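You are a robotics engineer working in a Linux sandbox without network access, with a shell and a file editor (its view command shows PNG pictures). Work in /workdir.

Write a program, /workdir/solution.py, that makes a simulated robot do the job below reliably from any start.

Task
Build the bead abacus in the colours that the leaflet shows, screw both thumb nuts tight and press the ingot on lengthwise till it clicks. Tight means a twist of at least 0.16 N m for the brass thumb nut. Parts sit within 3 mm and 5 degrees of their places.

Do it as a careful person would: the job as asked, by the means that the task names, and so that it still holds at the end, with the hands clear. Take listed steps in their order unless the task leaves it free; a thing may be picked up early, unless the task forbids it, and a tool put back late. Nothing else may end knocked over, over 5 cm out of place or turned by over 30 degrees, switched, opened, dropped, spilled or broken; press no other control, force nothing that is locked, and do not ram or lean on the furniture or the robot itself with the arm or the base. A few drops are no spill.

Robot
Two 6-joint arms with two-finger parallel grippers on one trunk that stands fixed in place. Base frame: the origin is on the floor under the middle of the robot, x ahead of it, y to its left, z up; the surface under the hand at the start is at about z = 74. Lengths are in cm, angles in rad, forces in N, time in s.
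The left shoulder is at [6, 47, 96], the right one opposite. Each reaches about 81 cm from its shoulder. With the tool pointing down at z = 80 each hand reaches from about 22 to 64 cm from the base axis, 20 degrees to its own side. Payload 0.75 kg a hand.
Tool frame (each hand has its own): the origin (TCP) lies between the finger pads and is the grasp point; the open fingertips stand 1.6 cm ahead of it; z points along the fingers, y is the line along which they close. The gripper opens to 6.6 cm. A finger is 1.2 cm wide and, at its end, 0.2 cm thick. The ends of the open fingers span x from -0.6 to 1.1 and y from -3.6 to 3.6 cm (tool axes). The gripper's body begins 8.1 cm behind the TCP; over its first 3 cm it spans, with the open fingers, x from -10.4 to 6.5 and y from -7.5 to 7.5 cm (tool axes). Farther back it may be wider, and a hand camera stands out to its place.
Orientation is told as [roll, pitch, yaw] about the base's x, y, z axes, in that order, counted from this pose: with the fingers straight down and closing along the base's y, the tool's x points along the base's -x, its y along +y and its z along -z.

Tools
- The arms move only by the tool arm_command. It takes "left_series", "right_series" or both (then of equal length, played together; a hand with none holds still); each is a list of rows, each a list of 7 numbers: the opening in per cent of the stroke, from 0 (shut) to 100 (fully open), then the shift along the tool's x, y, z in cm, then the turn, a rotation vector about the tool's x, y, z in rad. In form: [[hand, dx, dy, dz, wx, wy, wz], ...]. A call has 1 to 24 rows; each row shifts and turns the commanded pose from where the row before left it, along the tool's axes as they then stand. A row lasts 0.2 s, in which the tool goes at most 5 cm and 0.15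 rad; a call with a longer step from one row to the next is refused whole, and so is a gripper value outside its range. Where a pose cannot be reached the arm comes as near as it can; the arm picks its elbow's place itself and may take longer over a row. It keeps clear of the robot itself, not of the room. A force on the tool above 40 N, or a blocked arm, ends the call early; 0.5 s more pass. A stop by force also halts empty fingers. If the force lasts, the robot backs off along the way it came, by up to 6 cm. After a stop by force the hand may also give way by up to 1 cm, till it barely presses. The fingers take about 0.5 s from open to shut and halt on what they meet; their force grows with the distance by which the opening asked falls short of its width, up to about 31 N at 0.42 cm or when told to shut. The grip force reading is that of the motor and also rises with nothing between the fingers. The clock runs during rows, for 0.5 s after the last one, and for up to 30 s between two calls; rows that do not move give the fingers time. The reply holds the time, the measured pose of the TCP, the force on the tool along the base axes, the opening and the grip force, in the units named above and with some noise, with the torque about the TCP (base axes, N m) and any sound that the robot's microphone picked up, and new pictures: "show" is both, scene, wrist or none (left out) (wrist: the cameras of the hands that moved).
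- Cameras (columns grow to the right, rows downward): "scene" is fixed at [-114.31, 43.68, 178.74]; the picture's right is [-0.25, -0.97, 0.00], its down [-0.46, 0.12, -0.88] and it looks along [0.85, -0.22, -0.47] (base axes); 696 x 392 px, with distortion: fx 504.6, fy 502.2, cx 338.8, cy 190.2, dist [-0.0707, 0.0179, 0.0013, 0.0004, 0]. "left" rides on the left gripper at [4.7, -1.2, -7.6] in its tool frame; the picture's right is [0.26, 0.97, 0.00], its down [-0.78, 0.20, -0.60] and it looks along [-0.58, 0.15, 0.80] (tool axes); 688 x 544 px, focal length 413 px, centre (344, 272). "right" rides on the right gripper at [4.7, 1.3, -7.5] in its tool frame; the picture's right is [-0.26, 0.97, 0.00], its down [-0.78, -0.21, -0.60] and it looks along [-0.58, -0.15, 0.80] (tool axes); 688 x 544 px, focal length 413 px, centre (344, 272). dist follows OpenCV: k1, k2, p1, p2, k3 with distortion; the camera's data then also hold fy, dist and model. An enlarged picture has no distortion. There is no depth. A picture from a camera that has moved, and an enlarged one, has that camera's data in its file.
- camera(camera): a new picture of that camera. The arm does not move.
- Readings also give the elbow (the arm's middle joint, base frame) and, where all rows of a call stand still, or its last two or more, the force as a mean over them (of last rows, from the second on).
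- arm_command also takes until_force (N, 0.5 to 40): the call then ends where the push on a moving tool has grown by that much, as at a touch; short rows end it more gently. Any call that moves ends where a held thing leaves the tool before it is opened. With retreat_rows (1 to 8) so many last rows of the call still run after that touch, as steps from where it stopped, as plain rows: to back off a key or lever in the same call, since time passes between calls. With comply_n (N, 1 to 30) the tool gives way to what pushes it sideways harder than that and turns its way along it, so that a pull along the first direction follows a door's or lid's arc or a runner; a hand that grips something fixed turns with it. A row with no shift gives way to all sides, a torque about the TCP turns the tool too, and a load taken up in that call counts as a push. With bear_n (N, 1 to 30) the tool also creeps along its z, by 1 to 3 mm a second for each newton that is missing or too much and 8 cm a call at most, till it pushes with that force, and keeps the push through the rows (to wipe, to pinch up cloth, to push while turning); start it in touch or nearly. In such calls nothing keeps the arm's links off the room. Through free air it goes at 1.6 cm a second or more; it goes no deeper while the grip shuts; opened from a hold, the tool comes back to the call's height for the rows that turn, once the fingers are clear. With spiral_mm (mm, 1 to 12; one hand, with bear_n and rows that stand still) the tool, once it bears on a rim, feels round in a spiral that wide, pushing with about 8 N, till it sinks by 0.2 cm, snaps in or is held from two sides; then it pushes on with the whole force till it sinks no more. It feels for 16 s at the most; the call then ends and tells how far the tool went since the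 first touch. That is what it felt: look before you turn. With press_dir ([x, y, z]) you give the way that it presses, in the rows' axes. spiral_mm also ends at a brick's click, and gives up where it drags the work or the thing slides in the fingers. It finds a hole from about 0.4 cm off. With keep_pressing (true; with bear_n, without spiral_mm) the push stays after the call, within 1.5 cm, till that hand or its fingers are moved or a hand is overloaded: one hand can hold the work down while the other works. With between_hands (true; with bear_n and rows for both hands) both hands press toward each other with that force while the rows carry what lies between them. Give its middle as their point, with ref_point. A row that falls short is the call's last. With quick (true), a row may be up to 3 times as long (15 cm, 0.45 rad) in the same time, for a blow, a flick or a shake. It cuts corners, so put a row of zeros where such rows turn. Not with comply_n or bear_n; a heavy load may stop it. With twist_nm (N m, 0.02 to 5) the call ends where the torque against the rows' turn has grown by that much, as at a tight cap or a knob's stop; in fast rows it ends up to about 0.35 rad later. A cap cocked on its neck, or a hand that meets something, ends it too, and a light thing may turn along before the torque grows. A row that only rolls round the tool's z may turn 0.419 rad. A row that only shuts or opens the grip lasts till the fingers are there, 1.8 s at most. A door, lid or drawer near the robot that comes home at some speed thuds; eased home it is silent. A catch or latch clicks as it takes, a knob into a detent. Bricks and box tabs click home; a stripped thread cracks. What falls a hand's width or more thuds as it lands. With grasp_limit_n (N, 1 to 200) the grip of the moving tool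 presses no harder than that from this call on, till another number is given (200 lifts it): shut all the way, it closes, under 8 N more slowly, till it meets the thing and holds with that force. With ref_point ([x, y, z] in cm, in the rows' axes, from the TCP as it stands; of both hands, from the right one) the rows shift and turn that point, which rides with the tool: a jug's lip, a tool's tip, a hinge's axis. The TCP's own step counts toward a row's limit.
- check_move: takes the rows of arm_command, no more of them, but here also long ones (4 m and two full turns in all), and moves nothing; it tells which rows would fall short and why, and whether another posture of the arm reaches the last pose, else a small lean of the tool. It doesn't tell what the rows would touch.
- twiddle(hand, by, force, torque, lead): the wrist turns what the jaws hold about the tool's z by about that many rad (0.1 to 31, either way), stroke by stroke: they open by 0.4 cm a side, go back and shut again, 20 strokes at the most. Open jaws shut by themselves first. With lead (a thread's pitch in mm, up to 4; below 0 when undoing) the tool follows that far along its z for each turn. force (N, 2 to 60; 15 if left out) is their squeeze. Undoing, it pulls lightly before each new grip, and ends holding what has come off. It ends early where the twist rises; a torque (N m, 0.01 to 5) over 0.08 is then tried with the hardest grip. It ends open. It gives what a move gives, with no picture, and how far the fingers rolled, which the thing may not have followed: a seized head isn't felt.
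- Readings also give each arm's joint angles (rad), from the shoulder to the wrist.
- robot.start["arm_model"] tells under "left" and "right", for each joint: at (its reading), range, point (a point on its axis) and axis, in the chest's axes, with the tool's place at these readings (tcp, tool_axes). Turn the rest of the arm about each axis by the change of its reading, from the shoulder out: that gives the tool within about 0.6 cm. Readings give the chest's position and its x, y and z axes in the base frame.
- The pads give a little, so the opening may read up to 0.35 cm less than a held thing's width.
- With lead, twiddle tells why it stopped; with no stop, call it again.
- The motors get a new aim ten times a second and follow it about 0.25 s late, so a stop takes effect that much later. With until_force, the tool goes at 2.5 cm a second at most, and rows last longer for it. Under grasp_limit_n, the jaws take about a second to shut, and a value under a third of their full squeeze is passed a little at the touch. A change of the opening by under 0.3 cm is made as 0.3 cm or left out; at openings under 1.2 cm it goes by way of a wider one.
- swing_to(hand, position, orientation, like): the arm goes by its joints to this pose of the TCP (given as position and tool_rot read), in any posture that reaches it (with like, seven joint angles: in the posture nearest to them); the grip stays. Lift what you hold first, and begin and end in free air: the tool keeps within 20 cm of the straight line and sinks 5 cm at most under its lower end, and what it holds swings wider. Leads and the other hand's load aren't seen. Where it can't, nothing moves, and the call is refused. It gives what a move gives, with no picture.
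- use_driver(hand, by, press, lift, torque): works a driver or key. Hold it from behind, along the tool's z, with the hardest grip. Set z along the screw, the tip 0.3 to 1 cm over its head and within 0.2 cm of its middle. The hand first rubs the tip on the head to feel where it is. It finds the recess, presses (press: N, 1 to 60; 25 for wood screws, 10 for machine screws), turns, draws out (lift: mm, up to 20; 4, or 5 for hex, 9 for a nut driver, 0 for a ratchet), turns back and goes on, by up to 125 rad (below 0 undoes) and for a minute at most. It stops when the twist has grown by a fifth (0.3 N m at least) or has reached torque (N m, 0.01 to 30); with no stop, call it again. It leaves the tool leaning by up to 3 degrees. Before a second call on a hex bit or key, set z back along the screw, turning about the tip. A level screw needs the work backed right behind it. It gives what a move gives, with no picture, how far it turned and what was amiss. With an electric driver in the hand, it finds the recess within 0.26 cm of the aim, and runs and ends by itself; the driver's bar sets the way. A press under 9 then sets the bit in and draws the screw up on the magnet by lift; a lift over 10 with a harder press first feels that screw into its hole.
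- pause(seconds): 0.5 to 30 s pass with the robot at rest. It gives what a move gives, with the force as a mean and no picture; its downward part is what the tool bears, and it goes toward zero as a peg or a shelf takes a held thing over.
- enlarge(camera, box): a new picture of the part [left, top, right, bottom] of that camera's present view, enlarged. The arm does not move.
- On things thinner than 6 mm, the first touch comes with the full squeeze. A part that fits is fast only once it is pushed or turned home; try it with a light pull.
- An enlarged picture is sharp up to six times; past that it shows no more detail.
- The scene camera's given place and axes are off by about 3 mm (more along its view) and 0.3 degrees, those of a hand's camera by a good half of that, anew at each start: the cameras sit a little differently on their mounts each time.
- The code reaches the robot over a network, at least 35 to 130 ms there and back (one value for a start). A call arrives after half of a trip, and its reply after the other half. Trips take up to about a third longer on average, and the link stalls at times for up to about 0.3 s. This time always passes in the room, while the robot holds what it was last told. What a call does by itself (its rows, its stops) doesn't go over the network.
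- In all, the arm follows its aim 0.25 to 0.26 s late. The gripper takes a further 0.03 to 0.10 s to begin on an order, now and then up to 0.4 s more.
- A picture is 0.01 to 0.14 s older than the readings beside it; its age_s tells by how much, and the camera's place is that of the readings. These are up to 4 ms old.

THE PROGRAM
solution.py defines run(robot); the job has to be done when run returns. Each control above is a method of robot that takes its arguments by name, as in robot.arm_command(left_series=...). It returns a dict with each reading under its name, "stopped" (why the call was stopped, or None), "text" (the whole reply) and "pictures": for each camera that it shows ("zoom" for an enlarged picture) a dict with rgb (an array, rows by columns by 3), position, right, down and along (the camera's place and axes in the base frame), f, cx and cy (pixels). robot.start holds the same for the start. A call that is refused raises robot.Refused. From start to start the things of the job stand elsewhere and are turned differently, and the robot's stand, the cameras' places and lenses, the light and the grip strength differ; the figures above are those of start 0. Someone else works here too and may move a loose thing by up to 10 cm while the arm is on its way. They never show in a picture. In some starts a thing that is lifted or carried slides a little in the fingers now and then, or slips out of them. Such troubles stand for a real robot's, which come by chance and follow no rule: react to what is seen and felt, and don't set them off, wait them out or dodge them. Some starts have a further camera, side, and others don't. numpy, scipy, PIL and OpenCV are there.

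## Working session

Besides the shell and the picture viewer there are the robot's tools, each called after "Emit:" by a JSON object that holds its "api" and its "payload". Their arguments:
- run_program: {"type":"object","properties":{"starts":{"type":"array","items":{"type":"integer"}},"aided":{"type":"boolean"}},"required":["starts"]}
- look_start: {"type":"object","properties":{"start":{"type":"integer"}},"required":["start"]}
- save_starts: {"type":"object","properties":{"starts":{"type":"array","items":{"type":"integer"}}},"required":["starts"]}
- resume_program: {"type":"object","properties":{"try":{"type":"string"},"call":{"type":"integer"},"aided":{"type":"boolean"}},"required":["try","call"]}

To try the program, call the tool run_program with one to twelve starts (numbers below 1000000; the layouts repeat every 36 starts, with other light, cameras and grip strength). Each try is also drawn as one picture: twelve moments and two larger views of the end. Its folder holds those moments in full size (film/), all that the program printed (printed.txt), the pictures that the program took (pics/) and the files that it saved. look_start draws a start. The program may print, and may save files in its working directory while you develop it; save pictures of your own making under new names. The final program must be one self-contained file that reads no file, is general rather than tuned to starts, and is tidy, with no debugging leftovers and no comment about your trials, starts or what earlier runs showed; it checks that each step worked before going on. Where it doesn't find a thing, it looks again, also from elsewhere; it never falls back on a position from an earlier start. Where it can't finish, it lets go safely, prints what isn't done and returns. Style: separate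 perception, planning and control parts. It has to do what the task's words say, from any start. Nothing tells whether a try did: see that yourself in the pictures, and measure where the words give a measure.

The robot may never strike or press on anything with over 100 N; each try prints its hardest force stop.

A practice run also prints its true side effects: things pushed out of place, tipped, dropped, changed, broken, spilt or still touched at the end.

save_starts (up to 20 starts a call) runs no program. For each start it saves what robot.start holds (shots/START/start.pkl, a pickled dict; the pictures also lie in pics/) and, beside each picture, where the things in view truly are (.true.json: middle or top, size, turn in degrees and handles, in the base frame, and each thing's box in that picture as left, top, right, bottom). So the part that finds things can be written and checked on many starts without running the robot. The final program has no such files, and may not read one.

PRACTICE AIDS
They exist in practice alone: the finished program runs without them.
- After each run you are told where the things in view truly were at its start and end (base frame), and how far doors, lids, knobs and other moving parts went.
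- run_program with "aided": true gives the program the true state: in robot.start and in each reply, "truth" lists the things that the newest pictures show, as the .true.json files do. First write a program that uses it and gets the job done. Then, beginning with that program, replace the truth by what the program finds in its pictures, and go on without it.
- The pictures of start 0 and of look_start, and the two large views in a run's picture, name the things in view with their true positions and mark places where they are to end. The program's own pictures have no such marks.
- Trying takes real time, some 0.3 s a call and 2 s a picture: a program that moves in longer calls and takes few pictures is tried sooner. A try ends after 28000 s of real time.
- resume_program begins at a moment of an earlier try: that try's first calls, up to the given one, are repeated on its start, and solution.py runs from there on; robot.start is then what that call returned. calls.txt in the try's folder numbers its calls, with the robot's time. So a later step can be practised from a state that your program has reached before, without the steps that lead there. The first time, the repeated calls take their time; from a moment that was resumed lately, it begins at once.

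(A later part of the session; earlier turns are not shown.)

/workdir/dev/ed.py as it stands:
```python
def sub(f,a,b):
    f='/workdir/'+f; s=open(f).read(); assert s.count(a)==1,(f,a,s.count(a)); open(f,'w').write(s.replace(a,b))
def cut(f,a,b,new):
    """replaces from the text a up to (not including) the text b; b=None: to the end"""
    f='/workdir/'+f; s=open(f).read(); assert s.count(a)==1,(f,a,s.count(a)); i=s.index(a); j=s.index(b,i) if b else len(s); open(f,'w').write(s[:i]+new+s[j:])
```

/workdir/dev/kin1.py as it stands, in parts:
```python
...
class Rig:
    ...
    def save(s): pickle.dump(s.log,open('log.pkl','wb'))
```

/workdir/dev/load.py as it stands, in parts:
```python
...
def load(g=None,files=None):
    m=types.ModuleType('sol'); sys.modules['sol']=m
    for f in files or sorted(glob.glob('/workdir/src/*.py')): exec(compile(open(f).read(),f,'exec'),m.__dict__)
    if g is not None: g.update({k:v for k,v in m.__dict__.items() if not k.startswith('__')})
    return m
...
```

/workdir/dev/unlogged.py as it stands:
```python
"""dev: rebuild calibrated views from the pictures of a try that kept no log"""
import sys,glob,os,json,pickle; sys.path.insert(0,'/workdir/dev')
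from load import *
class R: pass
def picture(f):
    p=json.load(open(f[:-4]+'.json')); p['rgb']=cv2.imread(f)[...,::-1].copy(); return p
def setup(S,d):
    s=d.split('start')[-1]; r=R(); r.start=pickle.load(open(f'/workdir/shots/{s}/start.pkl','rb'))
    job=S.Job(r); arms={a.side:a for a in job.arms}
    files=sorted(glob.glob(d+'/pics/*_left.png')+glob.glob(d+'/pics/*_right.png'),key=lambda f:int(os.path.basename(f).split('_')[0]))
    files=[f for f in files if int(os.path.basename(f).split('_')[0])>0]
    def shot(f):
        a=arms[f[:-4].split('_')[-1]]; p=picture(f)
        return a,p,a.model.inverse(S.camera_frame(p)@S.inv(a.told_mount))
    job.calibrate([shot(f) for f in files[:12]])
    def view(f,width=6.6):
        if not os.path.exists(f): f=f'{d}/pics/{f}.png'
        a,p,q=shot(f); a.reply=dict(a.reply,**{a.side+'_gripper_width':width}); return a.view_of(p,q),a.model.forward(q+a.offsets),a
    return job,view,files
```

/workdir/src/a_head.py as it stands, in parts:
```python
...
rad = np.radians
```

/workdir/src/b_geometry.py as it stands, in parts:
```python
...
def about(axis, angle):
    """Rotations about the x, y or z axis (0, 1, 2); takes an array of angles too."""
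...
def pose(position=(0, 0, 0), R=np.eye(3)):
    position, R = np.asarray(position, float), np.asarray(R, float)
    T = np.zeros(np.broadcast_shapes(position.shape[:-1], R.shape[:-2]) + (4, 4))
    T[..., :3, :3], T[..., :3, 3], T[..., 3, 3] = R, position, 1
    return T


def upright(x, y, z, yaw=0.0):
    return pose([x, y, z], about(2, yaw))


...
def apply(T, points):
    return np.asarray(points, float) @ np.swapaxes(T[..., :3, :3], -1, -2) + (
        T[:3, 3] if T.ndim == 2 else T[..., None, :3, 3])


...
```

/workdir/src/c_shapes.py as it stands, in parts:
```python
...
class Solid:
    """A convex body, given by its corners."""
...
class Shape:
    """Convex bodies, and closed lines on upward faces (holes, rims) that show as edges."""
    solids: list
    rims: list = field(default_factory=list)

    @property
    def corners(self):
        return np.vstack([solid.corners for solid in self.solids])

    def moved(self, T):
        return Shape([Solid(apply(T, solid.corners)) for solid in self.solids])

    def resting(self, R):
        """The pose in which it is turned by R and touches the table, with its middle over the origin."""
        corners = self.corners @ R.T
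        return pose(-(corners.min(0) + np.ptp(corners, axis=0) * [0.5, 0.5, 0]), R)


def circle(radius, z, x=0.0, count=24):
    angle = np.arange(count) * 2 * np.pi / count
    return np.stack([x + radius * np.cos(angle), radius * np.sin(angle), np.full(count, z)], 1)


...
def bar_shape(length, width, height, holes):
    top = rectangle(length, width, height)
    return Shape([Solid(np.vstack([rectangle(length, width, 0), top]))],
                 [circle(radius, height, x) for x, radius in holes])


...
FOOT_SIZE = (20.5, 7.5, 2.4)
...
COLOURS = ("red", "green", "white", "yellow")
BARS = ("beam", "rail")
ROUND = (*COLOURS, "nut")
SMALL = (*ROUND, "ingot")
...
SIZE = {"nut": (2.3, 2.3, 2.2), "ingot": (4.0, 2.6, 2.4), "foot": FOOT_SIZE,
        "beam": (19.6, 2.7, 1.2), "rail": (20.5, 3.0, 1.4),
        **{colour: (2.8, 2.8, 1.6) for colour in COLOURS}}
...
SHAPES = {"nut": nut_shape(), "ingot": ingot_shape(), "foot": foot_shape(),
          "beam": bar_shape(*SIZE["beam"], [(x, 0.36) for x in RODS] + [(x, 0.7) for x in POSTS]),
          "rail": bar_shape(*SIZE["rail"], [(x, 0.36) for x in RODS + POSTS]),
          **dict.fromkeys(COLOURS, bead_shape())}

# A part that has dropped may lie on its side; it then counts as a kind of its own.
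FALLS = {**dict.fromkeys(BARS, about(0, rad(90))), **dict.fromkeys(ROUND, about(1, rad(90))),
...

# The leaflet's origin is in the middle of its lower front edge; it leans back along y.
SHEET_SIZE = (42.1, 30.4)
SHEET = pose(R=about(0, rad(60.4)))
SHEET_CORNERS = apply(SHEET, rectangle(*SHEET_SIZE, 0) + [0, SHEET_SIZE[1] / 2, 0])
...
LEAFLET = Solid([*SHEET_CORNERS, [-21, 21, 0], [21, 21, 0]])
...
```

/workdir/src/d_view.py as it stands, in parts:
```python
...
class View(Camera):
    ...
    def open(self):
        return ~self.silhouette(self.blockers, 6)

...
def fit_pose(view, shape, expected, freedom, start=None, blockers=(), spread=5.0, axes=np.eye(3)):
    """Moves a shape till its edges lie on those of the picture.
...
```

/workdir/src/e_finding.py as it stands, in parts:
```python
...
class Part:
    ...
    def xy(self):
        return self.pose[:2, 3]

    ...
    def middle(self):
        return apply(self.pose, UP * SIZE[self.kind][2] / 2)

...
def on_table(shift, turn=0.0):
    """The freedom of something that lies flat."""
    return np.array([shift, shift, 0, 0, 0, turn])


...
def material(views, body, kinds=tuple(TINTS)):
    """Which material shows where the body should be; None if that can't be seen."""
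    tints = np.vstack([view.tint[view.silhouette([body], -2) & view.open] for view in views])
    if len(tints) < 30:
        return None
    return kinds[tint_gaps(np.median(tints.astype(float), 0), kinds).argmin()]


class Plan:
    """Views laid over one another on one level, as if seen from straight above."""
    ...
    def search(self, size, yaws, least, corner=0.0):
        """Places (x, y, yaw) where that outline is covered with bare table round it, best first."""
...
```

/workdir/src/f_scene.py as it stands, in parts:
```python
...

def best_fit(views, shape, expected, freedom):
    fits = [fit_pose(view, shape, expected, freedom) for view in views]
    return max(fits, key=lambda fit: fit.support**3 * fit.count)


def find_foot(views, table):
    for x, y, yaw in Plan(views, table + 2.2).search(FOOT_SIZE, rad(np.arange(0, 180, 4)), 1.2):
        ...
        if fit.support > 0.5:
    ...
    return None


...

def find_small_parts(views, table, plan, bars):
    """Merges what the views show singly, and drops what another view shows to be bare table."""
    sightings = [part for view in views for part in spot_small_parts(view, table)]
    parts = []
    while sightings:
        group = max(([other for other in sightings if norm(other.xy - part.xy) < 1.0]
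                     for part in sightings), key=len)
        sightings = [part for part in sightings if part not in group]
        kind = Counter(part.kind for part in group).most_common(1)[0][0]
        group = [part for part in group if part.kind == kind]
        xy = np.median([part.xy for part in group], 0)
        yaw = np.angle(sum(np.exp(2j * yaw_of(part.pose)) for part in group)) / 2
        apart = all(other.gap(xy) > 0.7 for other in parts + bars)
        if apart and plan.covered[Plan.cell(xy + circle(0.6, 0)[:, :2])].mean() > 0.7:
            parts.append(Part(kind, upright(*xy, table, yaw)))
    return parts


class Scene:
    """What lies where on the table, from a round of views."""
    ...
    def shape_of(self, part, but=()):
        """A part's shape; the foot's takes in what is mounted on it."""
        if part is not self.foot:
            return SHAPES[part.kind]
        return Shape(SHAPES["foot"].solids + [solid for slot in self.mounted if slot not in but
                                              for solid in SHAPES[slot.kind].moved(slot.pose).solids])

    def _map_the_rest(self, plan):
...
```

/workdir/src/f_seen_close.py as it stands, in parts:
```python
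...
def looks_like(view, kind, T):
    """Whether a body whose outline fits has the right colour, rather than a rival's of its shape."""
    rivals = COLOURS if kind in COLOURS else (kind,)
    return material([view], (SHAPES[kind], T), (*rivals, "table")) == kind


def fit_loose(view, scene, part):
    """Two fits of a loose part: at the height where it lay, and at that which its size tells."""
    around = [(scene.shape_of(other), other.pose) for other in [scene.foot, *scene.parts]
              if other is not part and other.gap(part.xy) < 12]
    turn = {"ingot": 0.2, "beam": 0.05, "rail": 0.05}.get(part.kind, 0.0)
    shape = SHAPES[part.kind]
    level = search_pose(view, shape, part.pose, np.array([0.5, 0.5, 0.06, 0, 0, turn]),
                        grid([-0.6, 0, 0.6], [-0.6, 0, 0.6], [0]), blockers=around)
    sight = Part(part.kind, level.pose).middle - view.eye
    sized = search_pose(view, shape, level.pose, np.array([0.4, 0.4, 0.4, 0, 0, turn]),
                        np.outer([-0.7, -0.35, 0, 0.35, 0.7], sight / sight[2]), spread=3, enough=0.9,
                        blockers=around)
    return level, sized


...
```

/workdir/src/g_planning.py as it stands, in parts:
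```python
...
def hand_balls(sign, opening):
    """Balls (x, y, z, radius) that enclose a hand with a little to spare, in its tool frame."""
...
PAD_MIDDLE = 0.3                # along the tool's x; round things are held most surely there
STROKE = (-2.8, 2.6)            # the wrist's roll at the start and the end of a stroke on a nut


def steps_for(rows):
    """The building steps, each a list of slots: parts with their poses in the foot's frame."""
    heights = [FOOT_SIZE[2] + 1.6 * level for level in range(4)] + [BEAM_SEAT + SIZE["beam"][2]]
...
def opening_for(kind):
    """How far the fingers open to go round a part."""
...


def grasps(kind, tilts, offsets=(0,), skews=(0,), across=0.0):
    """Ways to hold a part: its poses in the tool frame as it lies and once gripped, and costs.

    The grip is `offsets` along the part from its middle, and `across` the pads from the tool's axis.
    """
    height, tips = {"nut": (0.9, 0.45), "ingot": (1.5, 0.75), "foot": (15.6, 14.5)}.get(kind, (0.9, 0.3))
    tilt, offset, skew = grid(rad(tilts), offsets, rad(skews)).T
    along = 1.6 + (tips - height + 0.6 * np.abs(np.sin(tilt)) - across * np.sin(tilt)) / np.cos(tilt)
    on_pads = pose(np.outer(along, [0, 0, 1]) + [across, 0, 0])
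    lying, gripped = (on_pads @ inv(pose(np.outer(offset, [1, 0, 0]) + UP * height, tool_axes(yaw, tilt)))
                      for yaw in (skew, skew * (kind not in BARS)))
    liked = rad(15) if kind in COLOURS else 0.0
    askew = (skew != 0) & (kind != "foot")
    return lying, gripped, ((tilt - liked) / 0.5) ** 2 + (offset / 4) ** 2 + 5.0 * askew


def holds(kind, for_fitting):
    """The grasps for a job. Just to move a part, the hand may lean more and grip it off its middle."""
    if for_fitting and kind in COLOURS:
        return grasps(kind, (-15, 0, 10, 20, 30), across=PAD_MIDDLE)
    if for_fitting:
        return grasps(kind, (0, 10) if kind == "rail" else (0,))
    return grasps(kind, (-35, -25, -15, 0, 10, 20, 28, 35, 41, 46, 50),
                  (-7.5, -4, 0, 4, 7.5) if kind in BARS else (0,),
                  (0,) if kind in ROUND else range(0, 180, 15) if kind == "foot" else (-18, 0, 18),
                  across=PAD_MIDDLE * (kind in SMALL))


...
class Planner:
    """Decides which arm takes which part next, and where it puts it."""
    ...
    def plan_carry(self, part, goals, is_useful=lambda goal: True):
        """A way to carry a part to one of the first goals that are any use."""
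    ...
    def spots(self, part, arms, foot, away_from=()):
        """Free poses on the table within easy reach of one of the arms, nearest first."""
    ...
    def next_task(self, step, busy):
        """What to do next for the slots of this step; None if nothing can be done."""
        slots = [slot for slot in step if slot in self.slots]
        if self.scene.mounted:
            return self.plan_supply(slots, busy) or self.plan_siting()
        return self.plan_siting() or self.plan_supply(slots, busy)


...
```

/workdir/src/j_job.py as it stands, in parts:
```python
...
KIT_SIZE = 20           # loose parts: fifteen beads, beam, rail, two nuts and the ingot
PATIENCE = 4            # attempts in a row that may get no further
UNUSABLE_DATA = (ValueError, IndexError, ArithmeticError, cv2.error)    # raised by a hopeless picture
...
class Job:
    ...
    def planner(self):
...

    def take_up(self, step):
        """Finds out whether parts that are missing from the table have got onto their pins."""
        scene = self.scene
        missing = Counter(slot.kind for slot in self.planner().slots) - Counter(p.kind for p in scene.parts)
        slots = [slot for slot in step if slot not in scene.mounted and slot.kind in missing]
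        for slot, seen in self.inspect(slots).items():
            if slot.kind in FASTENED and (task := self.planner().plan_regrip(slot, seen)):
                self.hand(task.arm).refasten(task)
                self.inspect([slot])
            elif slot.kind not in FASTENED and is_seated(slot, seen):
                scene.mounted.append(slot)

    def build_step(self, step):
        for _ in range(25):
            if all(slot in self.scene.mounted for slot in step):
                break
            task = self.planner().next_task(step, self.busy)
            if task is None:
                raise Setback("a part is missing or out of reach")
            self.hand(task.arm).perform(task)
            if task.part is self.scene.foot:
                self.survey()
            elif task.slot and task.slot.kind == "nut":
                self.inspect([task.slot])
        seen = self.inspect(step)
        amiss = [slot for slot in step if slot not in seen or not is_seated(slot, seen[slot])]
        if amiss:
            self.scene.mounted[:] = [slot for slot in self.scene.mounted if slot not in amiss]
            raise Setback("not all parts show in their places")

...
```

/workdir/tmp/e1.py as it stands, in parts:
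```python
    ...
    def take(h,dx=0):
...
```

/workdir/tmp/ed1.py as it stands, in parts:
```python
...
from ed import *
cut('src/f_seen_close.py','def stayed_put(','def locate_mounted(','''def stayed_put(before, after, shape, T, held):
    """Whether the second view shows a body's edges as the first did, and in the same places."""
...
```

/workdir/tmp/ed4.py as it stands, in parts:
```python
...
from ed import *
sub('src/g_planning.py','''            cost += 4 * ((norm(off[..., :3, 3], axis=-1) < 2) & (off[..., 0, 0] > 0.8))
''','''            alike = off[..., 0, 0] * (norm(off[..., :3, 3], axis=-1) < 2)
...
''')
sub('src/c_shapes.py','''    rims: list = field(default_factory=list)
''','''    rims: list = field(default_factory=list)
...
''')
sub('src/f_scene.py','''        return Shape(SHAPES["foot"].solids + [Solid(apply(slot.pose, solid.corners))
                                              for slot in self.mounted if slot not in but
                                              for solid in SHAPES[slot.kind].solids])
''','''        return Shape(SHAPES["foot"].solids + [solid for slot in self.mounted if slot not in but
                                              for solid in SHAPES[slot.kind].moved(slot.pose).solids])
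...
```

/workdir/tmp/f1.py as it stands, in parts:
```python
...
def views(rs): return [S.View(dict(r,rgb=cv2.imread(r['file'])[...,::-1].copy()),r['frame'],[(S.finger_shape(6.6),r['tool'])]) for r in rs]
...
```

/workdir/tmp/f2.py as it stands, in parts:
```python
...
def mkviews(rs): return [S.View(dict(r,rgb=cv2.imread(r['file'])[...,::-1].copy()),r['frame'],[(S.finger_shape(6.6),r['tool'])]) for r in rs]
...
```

```bash
cd /workdir; cat > tmp/ed5.py <<'EOF'
import sys; sys.path.insert(0,'dev')
from ed import *
cut('src/c_shapes.py','''
    @property
    def corners(self):''','''

def circle(''','')
cut('src/c_shapes.py','''# A part that has dropped may lie''','''

# The leaflet's origin''','''# A bar that has dropped may stand on its edge; it then counts as a kind of its own.
ON_EDGE = {"edgewise " + kind: kind for kind in BARS}
SIZE.update({name: np.take(SIZE[kind], [0, 2, 1]) for name, kind in ON_EDGE.items()})
SHAPES.update({name: bar_shape(*SIZE[name], []) for name in ON_EDGE})
''')
sub('src/f_scene.py','''        return Shape(SHAPES["foot"].solids + [solid for slot in self.mounted if slot not in but
                                              for solid in SHAPES[slot.kind].moved(slot.pose).solids])
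''','''        return Shape(SHAPES["foot"].solids + [Solid(apply(slot.pose, solid.corners))
                                              for slot in self.mounted if slot not in but
                                              for solid in SHAPES[slot.kind].solids])
''')
EOF
python3 tmp/ed5.py; sed -n 26,36p src/c_shapes.py; sed -n 92,108p src/c_shapes.py
cat > tmp/f3.py <<'EOF'
import sys; sys.path.insert(0,'/workdir/tmp')
from f2 import *
for key in sys.argv[1:]:
    o=O[key]; views=mkviews(o['views']); foot=find_foot(views,74.); tall=[(SHAPES['foot'],foot.pose),(Shape([LEAFLET]),o['leaflet'])]
    line=[]
    for lev,w in ((1.2,2.8),(1.2,1.6)):
        for x,y,yaw in Plan(views,74+lev,tall).search((20,w),rad(np.arange(0,180,3)),1.2):
            g=upright(x,y,74,yaw); kind=material(views,(SHAPES['beam'],g)); k2=material(views,(SHAPES['edgewise beam'],g))
            if kind not in BARS and k2 not in BARS: continue
            r=[]
            for k in (k2,'edgewise '+k2):
                fits=[fit_pose(v,SHAPES[k],g,on_table(.5,.04)) for v in views]; b=max(fits,key=lambda f:f.support**3*f.count)
                r+=[b.support,sum(f.support*f.count for f in fits)/sum(f.count for f in fits)]
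            line.append('w%.0f %s%s(%.0f,%.0f) flat %.2f/%.2f edge %.2f/%.2f'%(w,k2[0],'' if kind==k2 else '!',x,y,*r))
    print(key,' | '.join(line),flush=True)
EOF
export OMP_NUM_THREADS=1 OPENBLAS_NUM_THREADS=1; (python3 tmp/f3.py d10 d18037 d1 i1 i2 i3 i18037 i22072 i33900 i41873 > tmp/o1.txt 2>&1 &  python3 tmp/f3.py d49733 d9 i9 i10 i12 i14 i16 i26185 i57664 i61559 > tmp/o2.txt 2>&1; wait); cat tmp/o1.txt tmp/o2.txt | sort | sed 's/flat/F/g; s/edge/E/g; s/0\./\./g'
```

```text
class Shape:
    """Convex bodies, and closed lines on upward faces (holes, rims) that show as edges."""
    solids: list
    rims: list = field(default_factory=list)


def circle(radius, z, x=0.0, count=24):
    angle = np.arange(count) * 2 * np.pi / count
    return np.stack([x + radius * np.cos(angle), radius * np.sin(angle), np.full(count, z)], 1)


        root = RAIL_SEAT if x in POSTS else FOOT_SIZE[2]
        solids.append(turned([(0.29, root), (0.29, top - 0.25), (0.16, top)], x, 16))
    for x in POSTS:
        solids += [turned([(1.05, FOOT_SIZE[2]), (1.05, BEAM_SEAT)], x),
                   turned([(0.645, BEAM_SEAT), (0.645, RAIL_SEAT - 0.15), (0.52, RAIL_SEAT)], x)]
    return Shape(solids)


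SHAPES = {"nut": nut_shape(), "ingot": ingot_shape(), "foot": foot_shape(),
          "beam": bar_shape(*SIZE["beam"], [(x, 0.36) for x in RODS] + [(x, 0.7) for x in POSTS]),
          "rail": bar_shape(*SIZE["rail"], [(x, 0.36) for x in RODS + POSTS]),
          **dict.fromkeys(COLOURS, bead_shape())}

# A bar that has dropped may stand on its edge; it then counts as a kind of its own.
ON_EDGE = {"edgewise " + kind: kind for kind in BARS}
SIZE.update({name: np.take(SIZE[kind], [0, 2, 1]) for name, kind in ON_EDGE.items()})
SHAPES.update({name: bar_shape(*SIZE[name], []) for name in ON_EDGE})
                     ~~~~~~^^^
    fits=[fit_pose(v,SHAPES[k],g,on_table(.5,.04)) for v in views]; b=max(fits,key=lambda f:f.support**3*f.count)
  File "/workdir/tmp/f3.py", line 12, in <module>
KeyError: 'Ewise nut'
Traceback (most recent call last):
d1 w3 r(43,-30) F .99/.97 E .92/.50 | w3 b(54,33) F 1.00/.96 E 1.00/.56 | w3 r(12,45) F .55/.28 E .61/.38 | w3 r!(87,31) F .39/.28 E .60/.50 | w2 b(54,33) F 1.00/.96 E 1.00/.56 | w2 r!(87,28) F .90/.34 E .67/.57 | w2 r(43,-30) F .99/.97 E .92/.50
d10 w3 b(36,16) F .69/.41 E .98/.92 | w3 r(40,-44) F .44/.33 E 1.00/.94 | w2 r(40,-44) F .44/.33 E 1.00/.94 | w2 b(36,16) F .54/.41 E .98/.92 | w2 r(87,33) F .41/.29 E .66/.52 | w2 r(87,-27) F .37/.23 E .61/.56
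d18037 w3 r(43,-30) F 1.00/.99 E .97/.50 | w3 b(57,27) F .42/.40 E .99/.98 | w3 r(87,24) F .85/.36 E .87/.59 | w3 r(12,48) F .58/.33 E .64/.41 | w3 r(12,37) F 1.00/.29 E 1.00/.19 | w3 r(12,-48) F .58/.35 E .63/.33 | w2 b(57,27) F .41/.39 E .99/.99 | w2 r(87,25) F .77/.29 E .57/.58 | w2 r(43,-30) F 1.00/.99 E .97/.50
d49733 w3 r(54,-25) F .99/1.00 E .79/.54 | w3 b(55,14) F .69/.44 E 1.00/.89 | w3 r(19,37) F .35/.34 E .54/.42 | w3 r(19,26) F .42/.40 E .49/.37 | w3 r(19,-34) F .31/.30 E .53/.49 | w3 r(19,-8) F .41/.36 E .54/.41 | w3 r(19,15) F .73/.34 E .97/.32 | w3 r(19,-23) F .43/.35 E .47/.36 | w3 r(19,4) F .38/.34 E .74/.37 | w3 r(75,-27) F .42/.39 E .64/.56 | w3 r(20,-45) F .29/.27 E .40/.23 | w3 r(19,49) F .31/.27 E .50/.27 | w2 b(55,13) F .71/.44 E 1.00/.89 | w2 r(54,-25) F .99/1.00 E .79/.54
d9 w3 b(54,29) F 1.00/.99 E .98/.64 | w3 r(55,-22) F .99/.99 E .88/.56 | w3 r(19,17) F .54/.36 E .69/.47 | w3 r(19,-0) F .85/.33 E .52/.40 | w3 r(19,28) F .47/.36 E .72/.50 | w3 r(19,39) F .45/.28 E .52/.46 | w3 r(12,-31) F 1.00/.17 E 1.00/.26 | w2 b(54,29) F 1.00/.99 E .98/.64
i1 w3 r(43,-30) F 1.00/1.00 E .97/.49 | w3 b(54,32) F 1.00/.97 E .82/.53 | w3 r(12,-10) F .34/.34 E .58/.58 | w2 b(54,32) F 1.00/.97 E .82/.53 | w2 r(43,-30) F 1.00/1.00 E .97/.49
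i10 w3 b(36,16) F 1.00/.98 E .92/.67 | w3 r(41,-40) F 1.00/.98 E .88/.30 | w2 b(36,16) F 1.00/.98 E .92/.67 | w2 r(41,-40) F 1.00/.98 E .59/.36
i18037 w3 r(43,-30) F 1.00/1.00 E .97/.51 | w3 b(54,32) F 1.00/.94 E .94/.50 | w3 r(12,-10) F .33/.33 E .57/.57 | w2 b(54,32) F 1.00/.94 E .92/.55 | w2 r(43,-30) F 1.00/1.00 E .97/.51
i2 w3 r(44,-25) F 1.00/.99 E .92/.57 | w3 b(48,33) F 1.00/.98 E .95/.53 | w2 b(48,33) F 1.00/.98 E .95/.53 | w2 r(44,-25) F 1.00/.99 E .92/.57 | w2 r(15,-29) F .87/.40 E .86/.33
i22072 w3 r(45,-45) F .99/.95 E .64/.54 | w3 b(42,27) F .99/.95 E .90/.62 | w3 r(18,-8) F .61/.33 E .95/.39 | w3 r(19,39) F .36/.27 E .50/.44 | w3 r(18,4) F 1.00/.37 E .79/.31 | w3 r(18,-38) F .38/.33 E .48/.45 | w3 r(18,-19) F .38/.35 E .52/.45 | w3 r(19,16) F .67/.33 E .81/.20 | w3 r(12,-11) F .34/.34 E .58/.58 | w3 r(41,-64) F .50/.45 E .77/.68 | w3 r(19,28) F .39/.21 E .50/.29 | w2 b(42,27) F .99/.95 E .90/.62 | w2 r(45,-45) F .99/.95 E .64/.54 | w2 r(72,-28) F .40/.34 E .62/.62
i3 w3 r(28,-10) F 1.00/.99 E .88/.59 | w3 b(55,43) F 1.00/.95 E .56/.46 | w3 r(19,-4) F .54/.33 E .75/.38 | w3 r(19,-30) F .39/.36 E .48/.37 | w3 r(19,-16) F .36/.33 E .68/.42 | w3 r(19,7) F .53/.33 E .94/.29 | w3 r(19,38) F .41/.31 E .42/.16 | w2 b(55,43) F 1.00/.95 E .56/.46 | w2 r(28,-10) F 1.00/.99 E .91/.53
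i33900 w3 r(34,-38) F 1.00/.99 E .91/.61 | w3 b(55,30) F .99/1.00 E .92/.57 | w2 b(55,30) F .99/1.00 E .92/.57 | w2 r(34,-38) F 1.00/.99 E .91/.61
i41873 w3 r(52,-34) F 1.00/.98 E .89/.67 | w3 b(69,31) F 1.00/.92 E .85/.62 | w3 r(19,-8) F .81/.37 E .81/.43 | w3 r(19,7) F .63/.36 E .95/.33 | w3 r(19,39) F .33/.28 E .48/.32 | w3 r(19,-19) F .75/.37 E .97/.51 | w3 r(19,28) F .38/.30 E .51/.37 | w3 r(12,-13) F .35/.35 E .57/.57 | w3 r(19,-30) F .38/.27 E .20/.14 | w2 r(52,-34) F 1.00/.98 E .89/.67 | w2 b(69,31) F 1.00/.88 E .87/.58
i9 w3 b(54,29) F 1.00/.95 E .93/.63 | w3 r(55,-21) F .99/.98 E .90/.65 | w3 r(19,-8) F .49/.34 E .84/.41 | w3 r(19,-43) F .34/.29 E .72/.45 | w3 r(19,30) F .41/.36 E .50/.34 | w3 r(19,7) F .48/.38 E .51/.34 | w3 r(19,41) F .33/.29 E .51/.36 | w3 r(12,-7) F .34/.31 E .53/.49 | w2 b(54,29) F 1.00/.95 E .93/.63 | w2 r(55,-21) F .99/.98 E .90/.65 | w2 r(14,29) F .89/.52 E .59/.33
```

```bash
cd /workdir; cat > tmp/ed6.py <<'EOF'
import sys; sys.path.insert(0,'dev')
from ed import *
cut('src/f_scene.py','def best_fit(','def find_small_parts(','''def pooled_fit(views, shape, expected, blockers=()):
    """The pose of a thing on the table by the view that shows it best, and its support in all views."""
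    fits = [fit_pose(view, shape, expected, on_table(0.5, 0.04), blockers=blockers) for view in views]
    best, counts = max(fits, key=lambda fit: fit.support**3 * fit.count), [fit.count for fit in fits]
    return best, np.dot([fit.support for fit in fits], counts) / (sum(counts) + 20)


def find_foot(views, table):
    for x, y, yaw in Plan(views, table + 2.2).search(FOOT_SIZE, rad(np.arange(0, 180, 4)), 1.2):
        fit, _ = pooled_fit(views, SHAPES["foot"], upright(x, y, table, yaw))
        if fit.support > 0.5:
            return Part("foot", fit.pose)
    return None


def find_bars(views, table, tall, kinds):
    """Those of these bars that lie flat on the table or stand on edge there."""
    bars = {}
    for x, y, yaw in Plan(views, table + 1.2, tall).search((20, 2.8), rad(np.arange(0, 180, 3)), 1.1):
        guess = upright(x, y, table, yaw)
        kind = material(views, (SHAPES["beam"], guess))
        if kind in kinds and kind not in bars:
            (flat, for_flat), (edgewise, for_edgewise) = (pooled_fit(views, SHAPES[name], guess, tall)
                                                          for name in (kind, EDGEWISE + kind))
            if for_edgewise > max(for_flat, 0.75):
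                bars[kind] = Part(EDGEWISE + kind, edgewise.pose)
            elif for_flat > 0.53:
                bars[kind] = Part(kind, flat.pose)
    return list(bars.values())


''')
cut('src/c_shapes.py','''ON_EDGE = {"edgewise "''','''

# The leaflet's origin''','''EDGEWISE = "edgewise "
ON_EDGE = {EDGEWISE + kind: kind for kind in BARS}
SIZE.update({name: np.take(SIZE[kind], [0, 2, 1]) for name, kind in ON_EDGE.items()})
SHAPES.update({name: bar_shape(*SIZE[name], []) for name in ON_EDGE})
''')
sub('src/f_seen_close.py','''    rivals = COLOURS if kind in COLOURS else (kind,)
    return material([view], (SHAPES[kind], T), (*rivals, "table")) == kind
''','''    own = ON_EDGE.get(kind, kind)
    rivals = COLOURS if own in COLOURS else (own,)
    return material([view], (SHAPES[kind], T), (*rivals, "table")) == own
''')
sub('src/f_seen_close.py','''    turn = {"ingot": 0.2, "beam": 0.05, "rail": 0.05}.get(part.kind, 0.0)
''','''    turn = 0.0 if part.kind in ROUND else 0.2 if part.kind == "ingot" else 0.05
''')
sub('src/g_planning.py','''    height, tips = {"nut": (0.9, 0.45), "ingot": (1.5, 0.75), "foot": (15.6, 14.5)}.get(kind, (0.9, 0.3))
''','''    height, tips = GRIP_HEIGHTS.get(kind, (0.9, 0.3))
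''')
sub('src/g_planning.py','''STROKE = (-2.8, 2.6)            # the wrist's roll at the start and the end of a stroke on a nut
''','''STROKE = (-2.8, 2.6)            # the wrist's roll at the start and the end of a stroke on a nut
TOPPLE = rad(42)                # a bar that is let go with this lean falls flat
GRIP_HEIGHTS = {"nut": (0.9, 0.45), "ingot": (1.5, 0.75), "foot": (15.6, 14.5),    # of the grip, of the tips
                **dict.fromkeys(ON_EDGE, (2.0, 1.4))}
''')
sub('src/g_planning.py','''def holds(kind, for_fitting):
    """The grasps for a job. Just to move a part, the hand may lean more and grip it off its middle."""
''','''def toppling_holds(kind):
    """Grasps of a bar on edge, which count it as gripped in the place that it will fall over into."""
    lying, _, cost = grasps(kind, (-15, 0, 10, 20, 28, 35), (-7.5, -4, 0, 4, 7.5))
    _, thickness, height = SIZE[kind]
    falls = [pose([0, side * height / 2, 0.1], about(0, side * TOPPLE)) @ pose([0, side * thickness / 2, 0])
             for side in (-1, 1)]
    gripped = np.vstack([lying @ inv(fall) for fall in falls])
    balls = np.vstack([hand_balls(sign, opening_for(kind)) for sign in (-1, 1)])
    lowest = (apply(inv(gripped), balls[:, :3])[..., 2] - balls[:, 3]).min(1)
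    return np.vstack([lying, lying]), gripped, np.where(lowest > -0.1, np.tile(cost, 2), np.inf)


def holds(kind, for_fitting):
    """The grasps for a job. Just to move a part, the hand may lean more and grip it off its middle."""
    if kind in ON_EDGE and not for_fitting:
        return toppling_holds(kind)
''')
sub('src/g_planning.py','''        slots = [slot for slot in step if slot in self.slots]
        if self.scene.mounted:
''','''        slots, foot = [slot for slot in step if slot in self.slots], self.scene.foot.pose
        for bar in (part for part in self.scene.parts if part.kind in ON_EDGE):
            flat = Part(ON_EDGE[bar.kind], bar.pose)
            if task := self.plan_carry(bar, self.spots(flat, self.arms, foot)):
                return task
        if self.scene.mounted:
''')
sub('src/j_job.py','''            if task.part is self.scene.foot:
''','''            if task.part is self.scene.foot or task.part.kind in ON_EDGE:
''')
EOF
python3 tmp/ed6.py; cat > tmp/f4.py <<'EOF'
import sys; sys.path.insert(0,'/workdir/tmp')
from f2 import *
from unlogged import R
r=R(); r.start=pickle.load(open('shots/37863/start.pkl','rb')); job=Job(r)
steps=steps_for([('red','green','red'),('white','red','white'),('green','white','green'),('red','green','red'),('yellow',)*3])
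if sys.argv[1]=='h':
    l,g,c=holds('edgewise beam',False); b=hand_balls(1,opening_for('edgewise beam')); print(c.reshape(2,6,5)[:,:,2]); print((apply(inv(g),b[:,:3])[...,2]-b[:,3]).min(1).reshape(2,6,5)[:,:,2]); print(apply(inv(g[7])@l[7],SHAPES['edgewise beam'].solids[0].corners)[[0,3,4,7]]); sys.exit()
for key in sys.argv[1:]:
    o=O[key]; views=mkviews(o['views']); foot=find_foot(views,74.); k=R(); k.mounted=sum(steps,[])[:o['mounted']]; k.misses=[]; k.foot=foot
    t0=time.time(); sc=Scene(views,74.,o['leaflet'],foot,k); s='%s %d %.0fs '%(key,len(sc.parts),time.time()-t0)+str([(p.kind,*p.xy.round().astype(int).tolist()) for p in sc.parts if p.kind not in SMALL])
    if any(p.kind in ON_EDGE for p in sc.parts):
        t0=time.time(); t=Planner(job.arms,sc,sum(steps,[])).next_task(steps[4],None); s+=' -> %s %s cost %.1f pick %s z %s drop %s z %s %.0fs'%(t.arm.side,t.part.kind,t.cost,t.tool[:3,3],t.tool[:3,2],t.drop[:3,3],t.drop[:3,2],time.time()-t0)
    print(s,flush=True)
EOF
export OMP_NUM_THREADS=1 OPENBLAS_NUM_THREADS=1; python3 tmp/f4.py h; python3 tmp/f4.py d10 d18037 d49733
```

```text
[[0.27 0.   0.12 0.49 0.96 1.49]
 [0.27 0.   0.12 0.49 0.96 1.49]]
[[0.32 0.33 0.32 0.31 0.3  0.28]
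 [0.32 0.33 0.32 0.31 0.3  0.28]]
[[ 9.8  -1.35  0.1 ]
 [ 9.8  -2.24  0.9 ]
 [ 9.8   0.46  2.11]
 [ 9.8  -0.44  2.91]]
d10 20 8s [('edgewise beam', 36, 17), ('edgewise rail', 40, -44)] -> left edgewise beam cost 0.7 pick [36.27 16.75 77.08] z [ 0.17  0.02 -0.98] drop [41.97 31.68 76.79] z [-0.18  0.66 -0.73] 1s
d18037 8 5s [('rail', 43, -30), ('edgewise beam', 57, 27)] -> left edgewise beam cost 0.6 pick [56.52 27.07 77.  ] z [ 0. -0. -1.] drop [46.   31.79 76.73] z [ 0.    0.67 -0.74] 1s
d49733 8 3s [('rail', 54, -25), ('edgewise beam', 55, 14)] -> left edgewise beam cost 0.9 pick [55.16 13.98 77.08] z [ 0.05 -0.16 -0.98] drop [46.13 20.3  76.79] z [-0.48 -0.48 -0.73] 1s
```

```bash
cd /workdir; cat > tmp/ed7.py <<'EOF'
import sys; sys.path.insert(0,'dev')
from ed import *
sub('src/j_job.py','''        missing = Counter(slot.kind for slot in self.planner().slots) - Counter(p.kind for p in scene.parts)
''','''        missing = (Counter(slot.kind for slot in self.planner().slots)
                   - Counter(ON_EDGE.get(part.kind, part.kind) for part in scene.parts))
''')
sub('src/j_job.py','PATIENCE = 4 ','PATIENCE = 6 ')
EOF
python3 tmp/ed7.py; export OMP_NUM_THREADS=1 OPENBLAS_NUM_THREADS=1; K=$(python3 -c "
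import pickle; print(' '.join(k for k in pickle.load(open('tmp/rounds.pkl','rb')) if k[0]=='i'))"); set -- $K; (python3 tmp/f4.py ${@:1:12} > tmp/o1.txt 2>&1 & python3 tmp/f4.py ${@:13} > tmp/o2.txt 2>&1; wait); cat tmp/o1.txt tmp/o2.txt | cut -c1-90; ls runs/030_start30219/film; grep -n "" runs/030_start30219/printed.txt | head -8 | cut -c1-150
```

```text
i1 20 4s [('rail', 43, -30), ('beam', 54, 32)]
i10 20 4s [('beam', 36, 16), ('rail', 41, -40)]
i12 20 4s [('beam', 55, 21), ('rail', 44, -35)]
i14 20 4s [('beam', 58, 30), ('rail', 29, -30)]
i16 20 4s [('rail', 48, -14), ('beam', 56, 36)]
i2 20 4s [('rail', 44, -25), ('beam', 48, 33)]
i3 20 4s [('rail', 28, -10), ('beam', 55, 43)]
i6 20 4s [('beam', 45, 15), ('rail', 55, -30)]
i7 20 4s [('beam', 62, 20), ('rail', 51, -47)]
i8 20 4s [('beam', 53, 20), ('rail', 45, -17)]
i9 20 4s [('beam', 54, 29), ('rail', 55, -21)]
i18037 20 4s [('rail', 43, -30), ('beam', 54, 32)]
i22072 20 4s [('rail', 45, -45), ('beam', 42, 27)]
i26185 20 4s [('beam', 63, 24), ('rail', 57, -20)]
i30219 20 4s [('beam', 41, 38), ('rail', 52, -8)]
i33900 20 4s [('rail', 34, -38), ('beam', 55, 29)]
i37863 20 4s [('rail', 49, -46), ('beam', 58, 18)]
i41873 20 4s [('rail', 52, -34), ('beam', 69, 31)]
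i45980 20 4s [('beam', 53, 20), ('rail', 45, -17)]
i49733 20 4s [('beam', 59, 19), ('rail', 54, -25)]
i53767 20 4s [('beam', 41, 26), ('rail', 55, -30)]
i57664 20 4s [('beam', 52, 3), ('rail', 44, -19)]
i61559 20 4s [('beam', 38, 8), ('rail', 50, -39)]
00_0s.png
01_48s.png
02_88s.png
03_153s.png
04_225s.png
05_349s.png
06_487s.png
07_707s.png
08_828s.png
09_1020s.png
10_1193s.png
11_1429s.png
1:Setback: a part slipped out of the left hand
2:Setback: the beam sticks on the way down
3:A nut is tight at 0.210 N m after 6.12 turns.
4:A nut is tight at 0.210 N m after 6.29 turns.
5:The ingot has clicked.
6:The abacus is built.
```

```bash
cd /workdir; cat tmp/mont2.py; python3 - <<'EOF'
import glob,json,os
fs=sorted(glob.glob('/workdir/runs/030_start30219/pics/*_left.json'),key=lambda f:int(os.path.basename(f).split('_')[0]))
print(' '.join('%s:(%.0f,%.0f,%.1f)'%(os.path.basename(f).split('_')[0],*json.load(open(f))['position']) for f in fs if 395<int(os.path.basename(f).split('_')[0])<620))
EOF
```

```text
import sys,json
import numpy as np
from PIL import Image, ImageDraw
out=sys.argv[1]; files=sys.argv[2:]
W,H=688,544
n=len(files); cols=min(3,n)
M=Image.new('RGB',(W*cols,H*((n+cols-1)//cols)))
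for i,f in enumerate(files):
    im=Image.open(f).convert('RGB').resize((W,H)); j=json.load(open(f.replace('.png','.json')))
    ImageDraw.Draw(im).text((5,5),f+' '+str(j['position'])+' '+str(j['along']),fill=(255,255,0))
    M.paste(im,((i%cols)*W,(i//cols)*H))
M.save(out)
440:(21,37,89.2) 444:(21,37,83.5) 447:(22,3,102.6) 451:(26,4,101.2) 454:(26,4,100.1) 459:(18,1,99.8) 461:(37,36,89.5) 465:(37,36,83.3) 468:(24,5,103.0) 471:(29,4,101.4) 480:(29,4,100.2) 508:(26,15,114.2) 510:(32,39,116.7) 512:(55,30,121.4) 515:(52,45,113.5) 517:(36,40,120.7) 519:(23,37,117.0) 537:(37,36,89.4) 541:(37,36,83.3) 544:(32,6,108.0) 547:(28,5,101.9) 549:(28,4,100.6) 561:(18,1,102.6) 563:(43,30,88.6) 567:(45,30,82.5) 570:(25,0,102.0) 573:(25,0,99.5) 583:(25,0,98.2) 590:(21,17,89.2) 595:(21,17,83.1) 598:(28,8,107.3) 601:(26,7,100.1) 605:(26,7,98.6)
```

```bash
cd /workdir; P=runs/030_start30219/pics; python3 tmp/mont2.py tmp/x.png $P/465_left.png $P/468_left.png $P/471_left.png $P/480_left.png $P/547_left.png $P/549_left.png; python3 -c "
from PIL import Image; im=Image.open('tmp/x.png'); im.resize((1548,816)).save('tmp/x.png')"; sed -n '464,506p' runs/030_start30219/calls.txt | awk '{printf "%s:%s%s ", $1,$2,substr($4,1,1)}'
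```

```text
464:764.6a 465:764.6c 466:766.8a 467:766.9c 468:769.0a 469:769.1c 470:771.6a 471:774.4a 472:774.4c 473:776.8a 474:776.8c 475:780.8a 476:780.9c 477:786.2a 478:788.0a 479:788.0c 480:790.2a 481:790.2c 482:792.4a 483:792.4c 484:795.0a 485:799.7a 486:799.8c 487:801.4a 488:803.0a 489:804.1a 490:804.2c 491:806.5a 492:811.1a 493:811.2c 494:813.0a 495:814.4a 496:814.4c 497:816.4a 498:816.5c 499:818.4a 500:820.8a 501:822.6a 502:824.3a 503:826.1a 504:827.2a 505:828.4a 506:830.3a 
```

View /workdir/tmp/x.png

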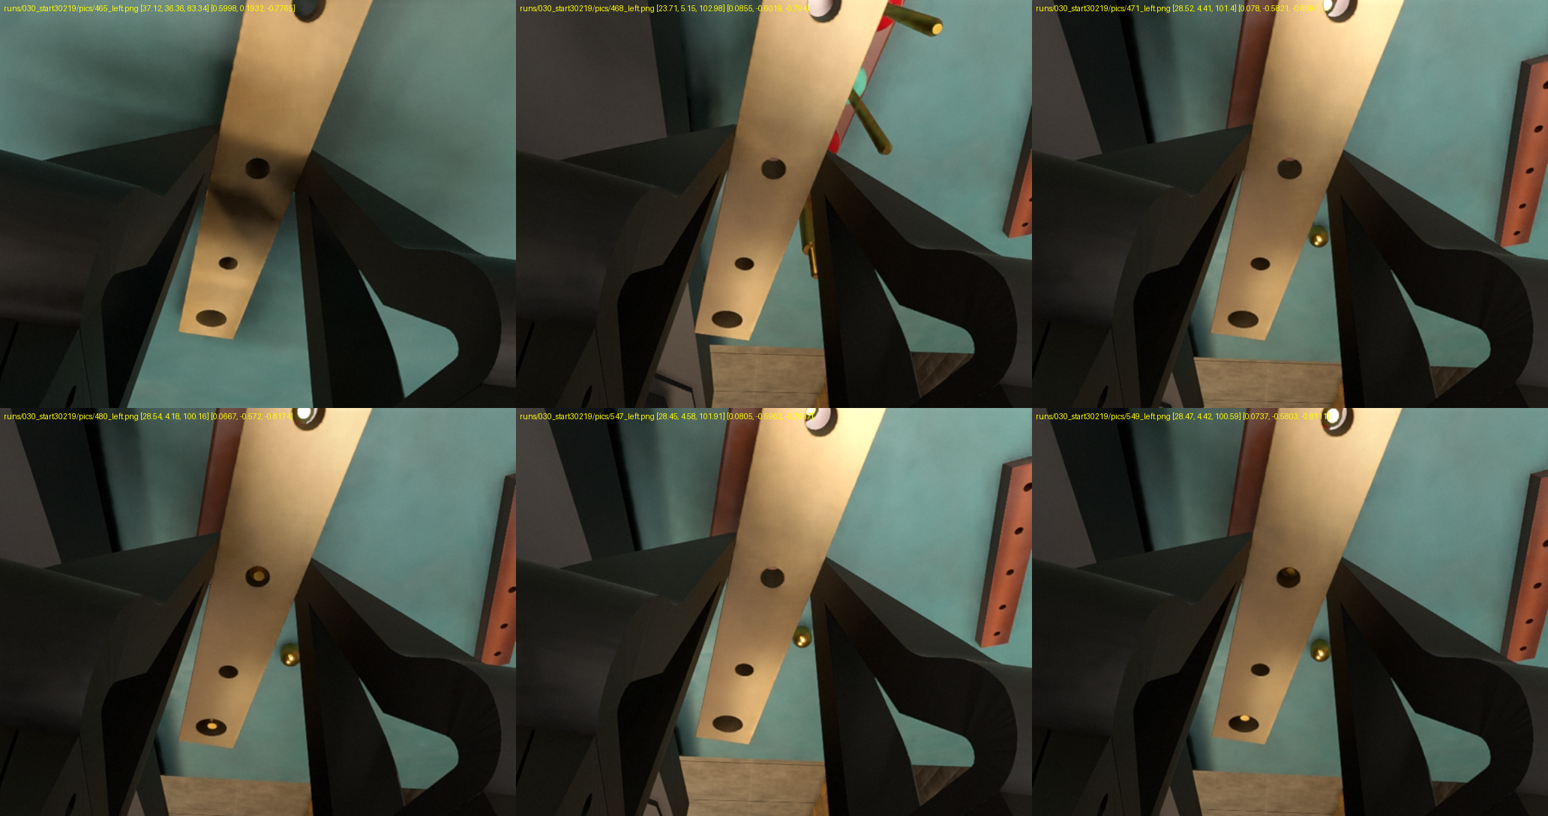

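```bash
cd /workdir; python3 - <<'EOF'
import sys; sys.path.insert(0,'/workdir/dev')
from tap import *
for d in ('033_start10','018_start10','029_start13006','033_start12','033_start14'):
    import pickle
    s=pickle.load(open('runs/'+d+'/log.pkl','rb'))[2]; print(d,s['left_position'],s['right_position'])
EOF
grep -h DROP runs/033_start*/trace.txt | grep "beam\|rail" | cut -c1-50
```

```text
033_start10 [34.83, 23.13, 104.46] [34.04, -9.06, 96.75]
018_start10 [34.83, 23.13, 104.46] [34.04, -9.06, 96.75]
029_start13006 [39.94, 30.57, 101.12] [28.04, -6.79, 105.02]
033_start12 [32.27, 14.5, 99.57] [44.31, -28.26, 100.37]
033_start14 [36.89, 26.45, 104.98] [33.94, -9.3, 96.71]
DROP 107 rail [ 43.2 -30.4] (False, -1.0) [{'name'
DROP 123 beam [53.8 32.5] (False, -1.0) [{'name': 
DROP 96 beam [36.5 15.8] (False, -1.0) []
DROP 113 rail [ 40.8 -40. ] (True, 1.25) []
DROP 109 beam [54.8 21.4] (False, -1.0) []
DROP 126 rail [ 43.9 -35.2] (True, -1.0) []
DROP 110 beam [58.1 30.3] (False, -1.0) [{'name': 
DROP 127 rail [ 29.1 -30.3] (True, 1.25) [{'name':
DROP 114 rail [ 48.3 -14. ] (False, -1.0) []
DROP 129 beam [55.7 35.9] (False, -1.0) [{'name': 
DROP 111 rail [ 44.2 -25.1] (True, 1.0) [{'name': 
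DROP 126 beam [47.9 32.8] (False, -1.0) [{'name': 
DROP 98 beam [54.7 42.7] (True, 1.0) [{'name': 'ab
DROP 95 beam [44.9 14.8] (False, -1.0) []
DROP 110 rail [ 55.2 -30.4] (False, -1.0) []
DROP 109 beam [61.9 20.3] (False, -1.0) [{'name': 
DROP 124 rail [ 51.5 -46.9] (False, -1.0) []
DROP 99 beam [53.1 19.6] (False, -1.0) []
DROP 117 rail [ 44.7 -16.8] (True, -1.25) []
DROP 112 beam [53.6 28.7] (False, -1.0) []
DROP 129 rail [ 54.9 -21.4] (False, -1.0) []
```

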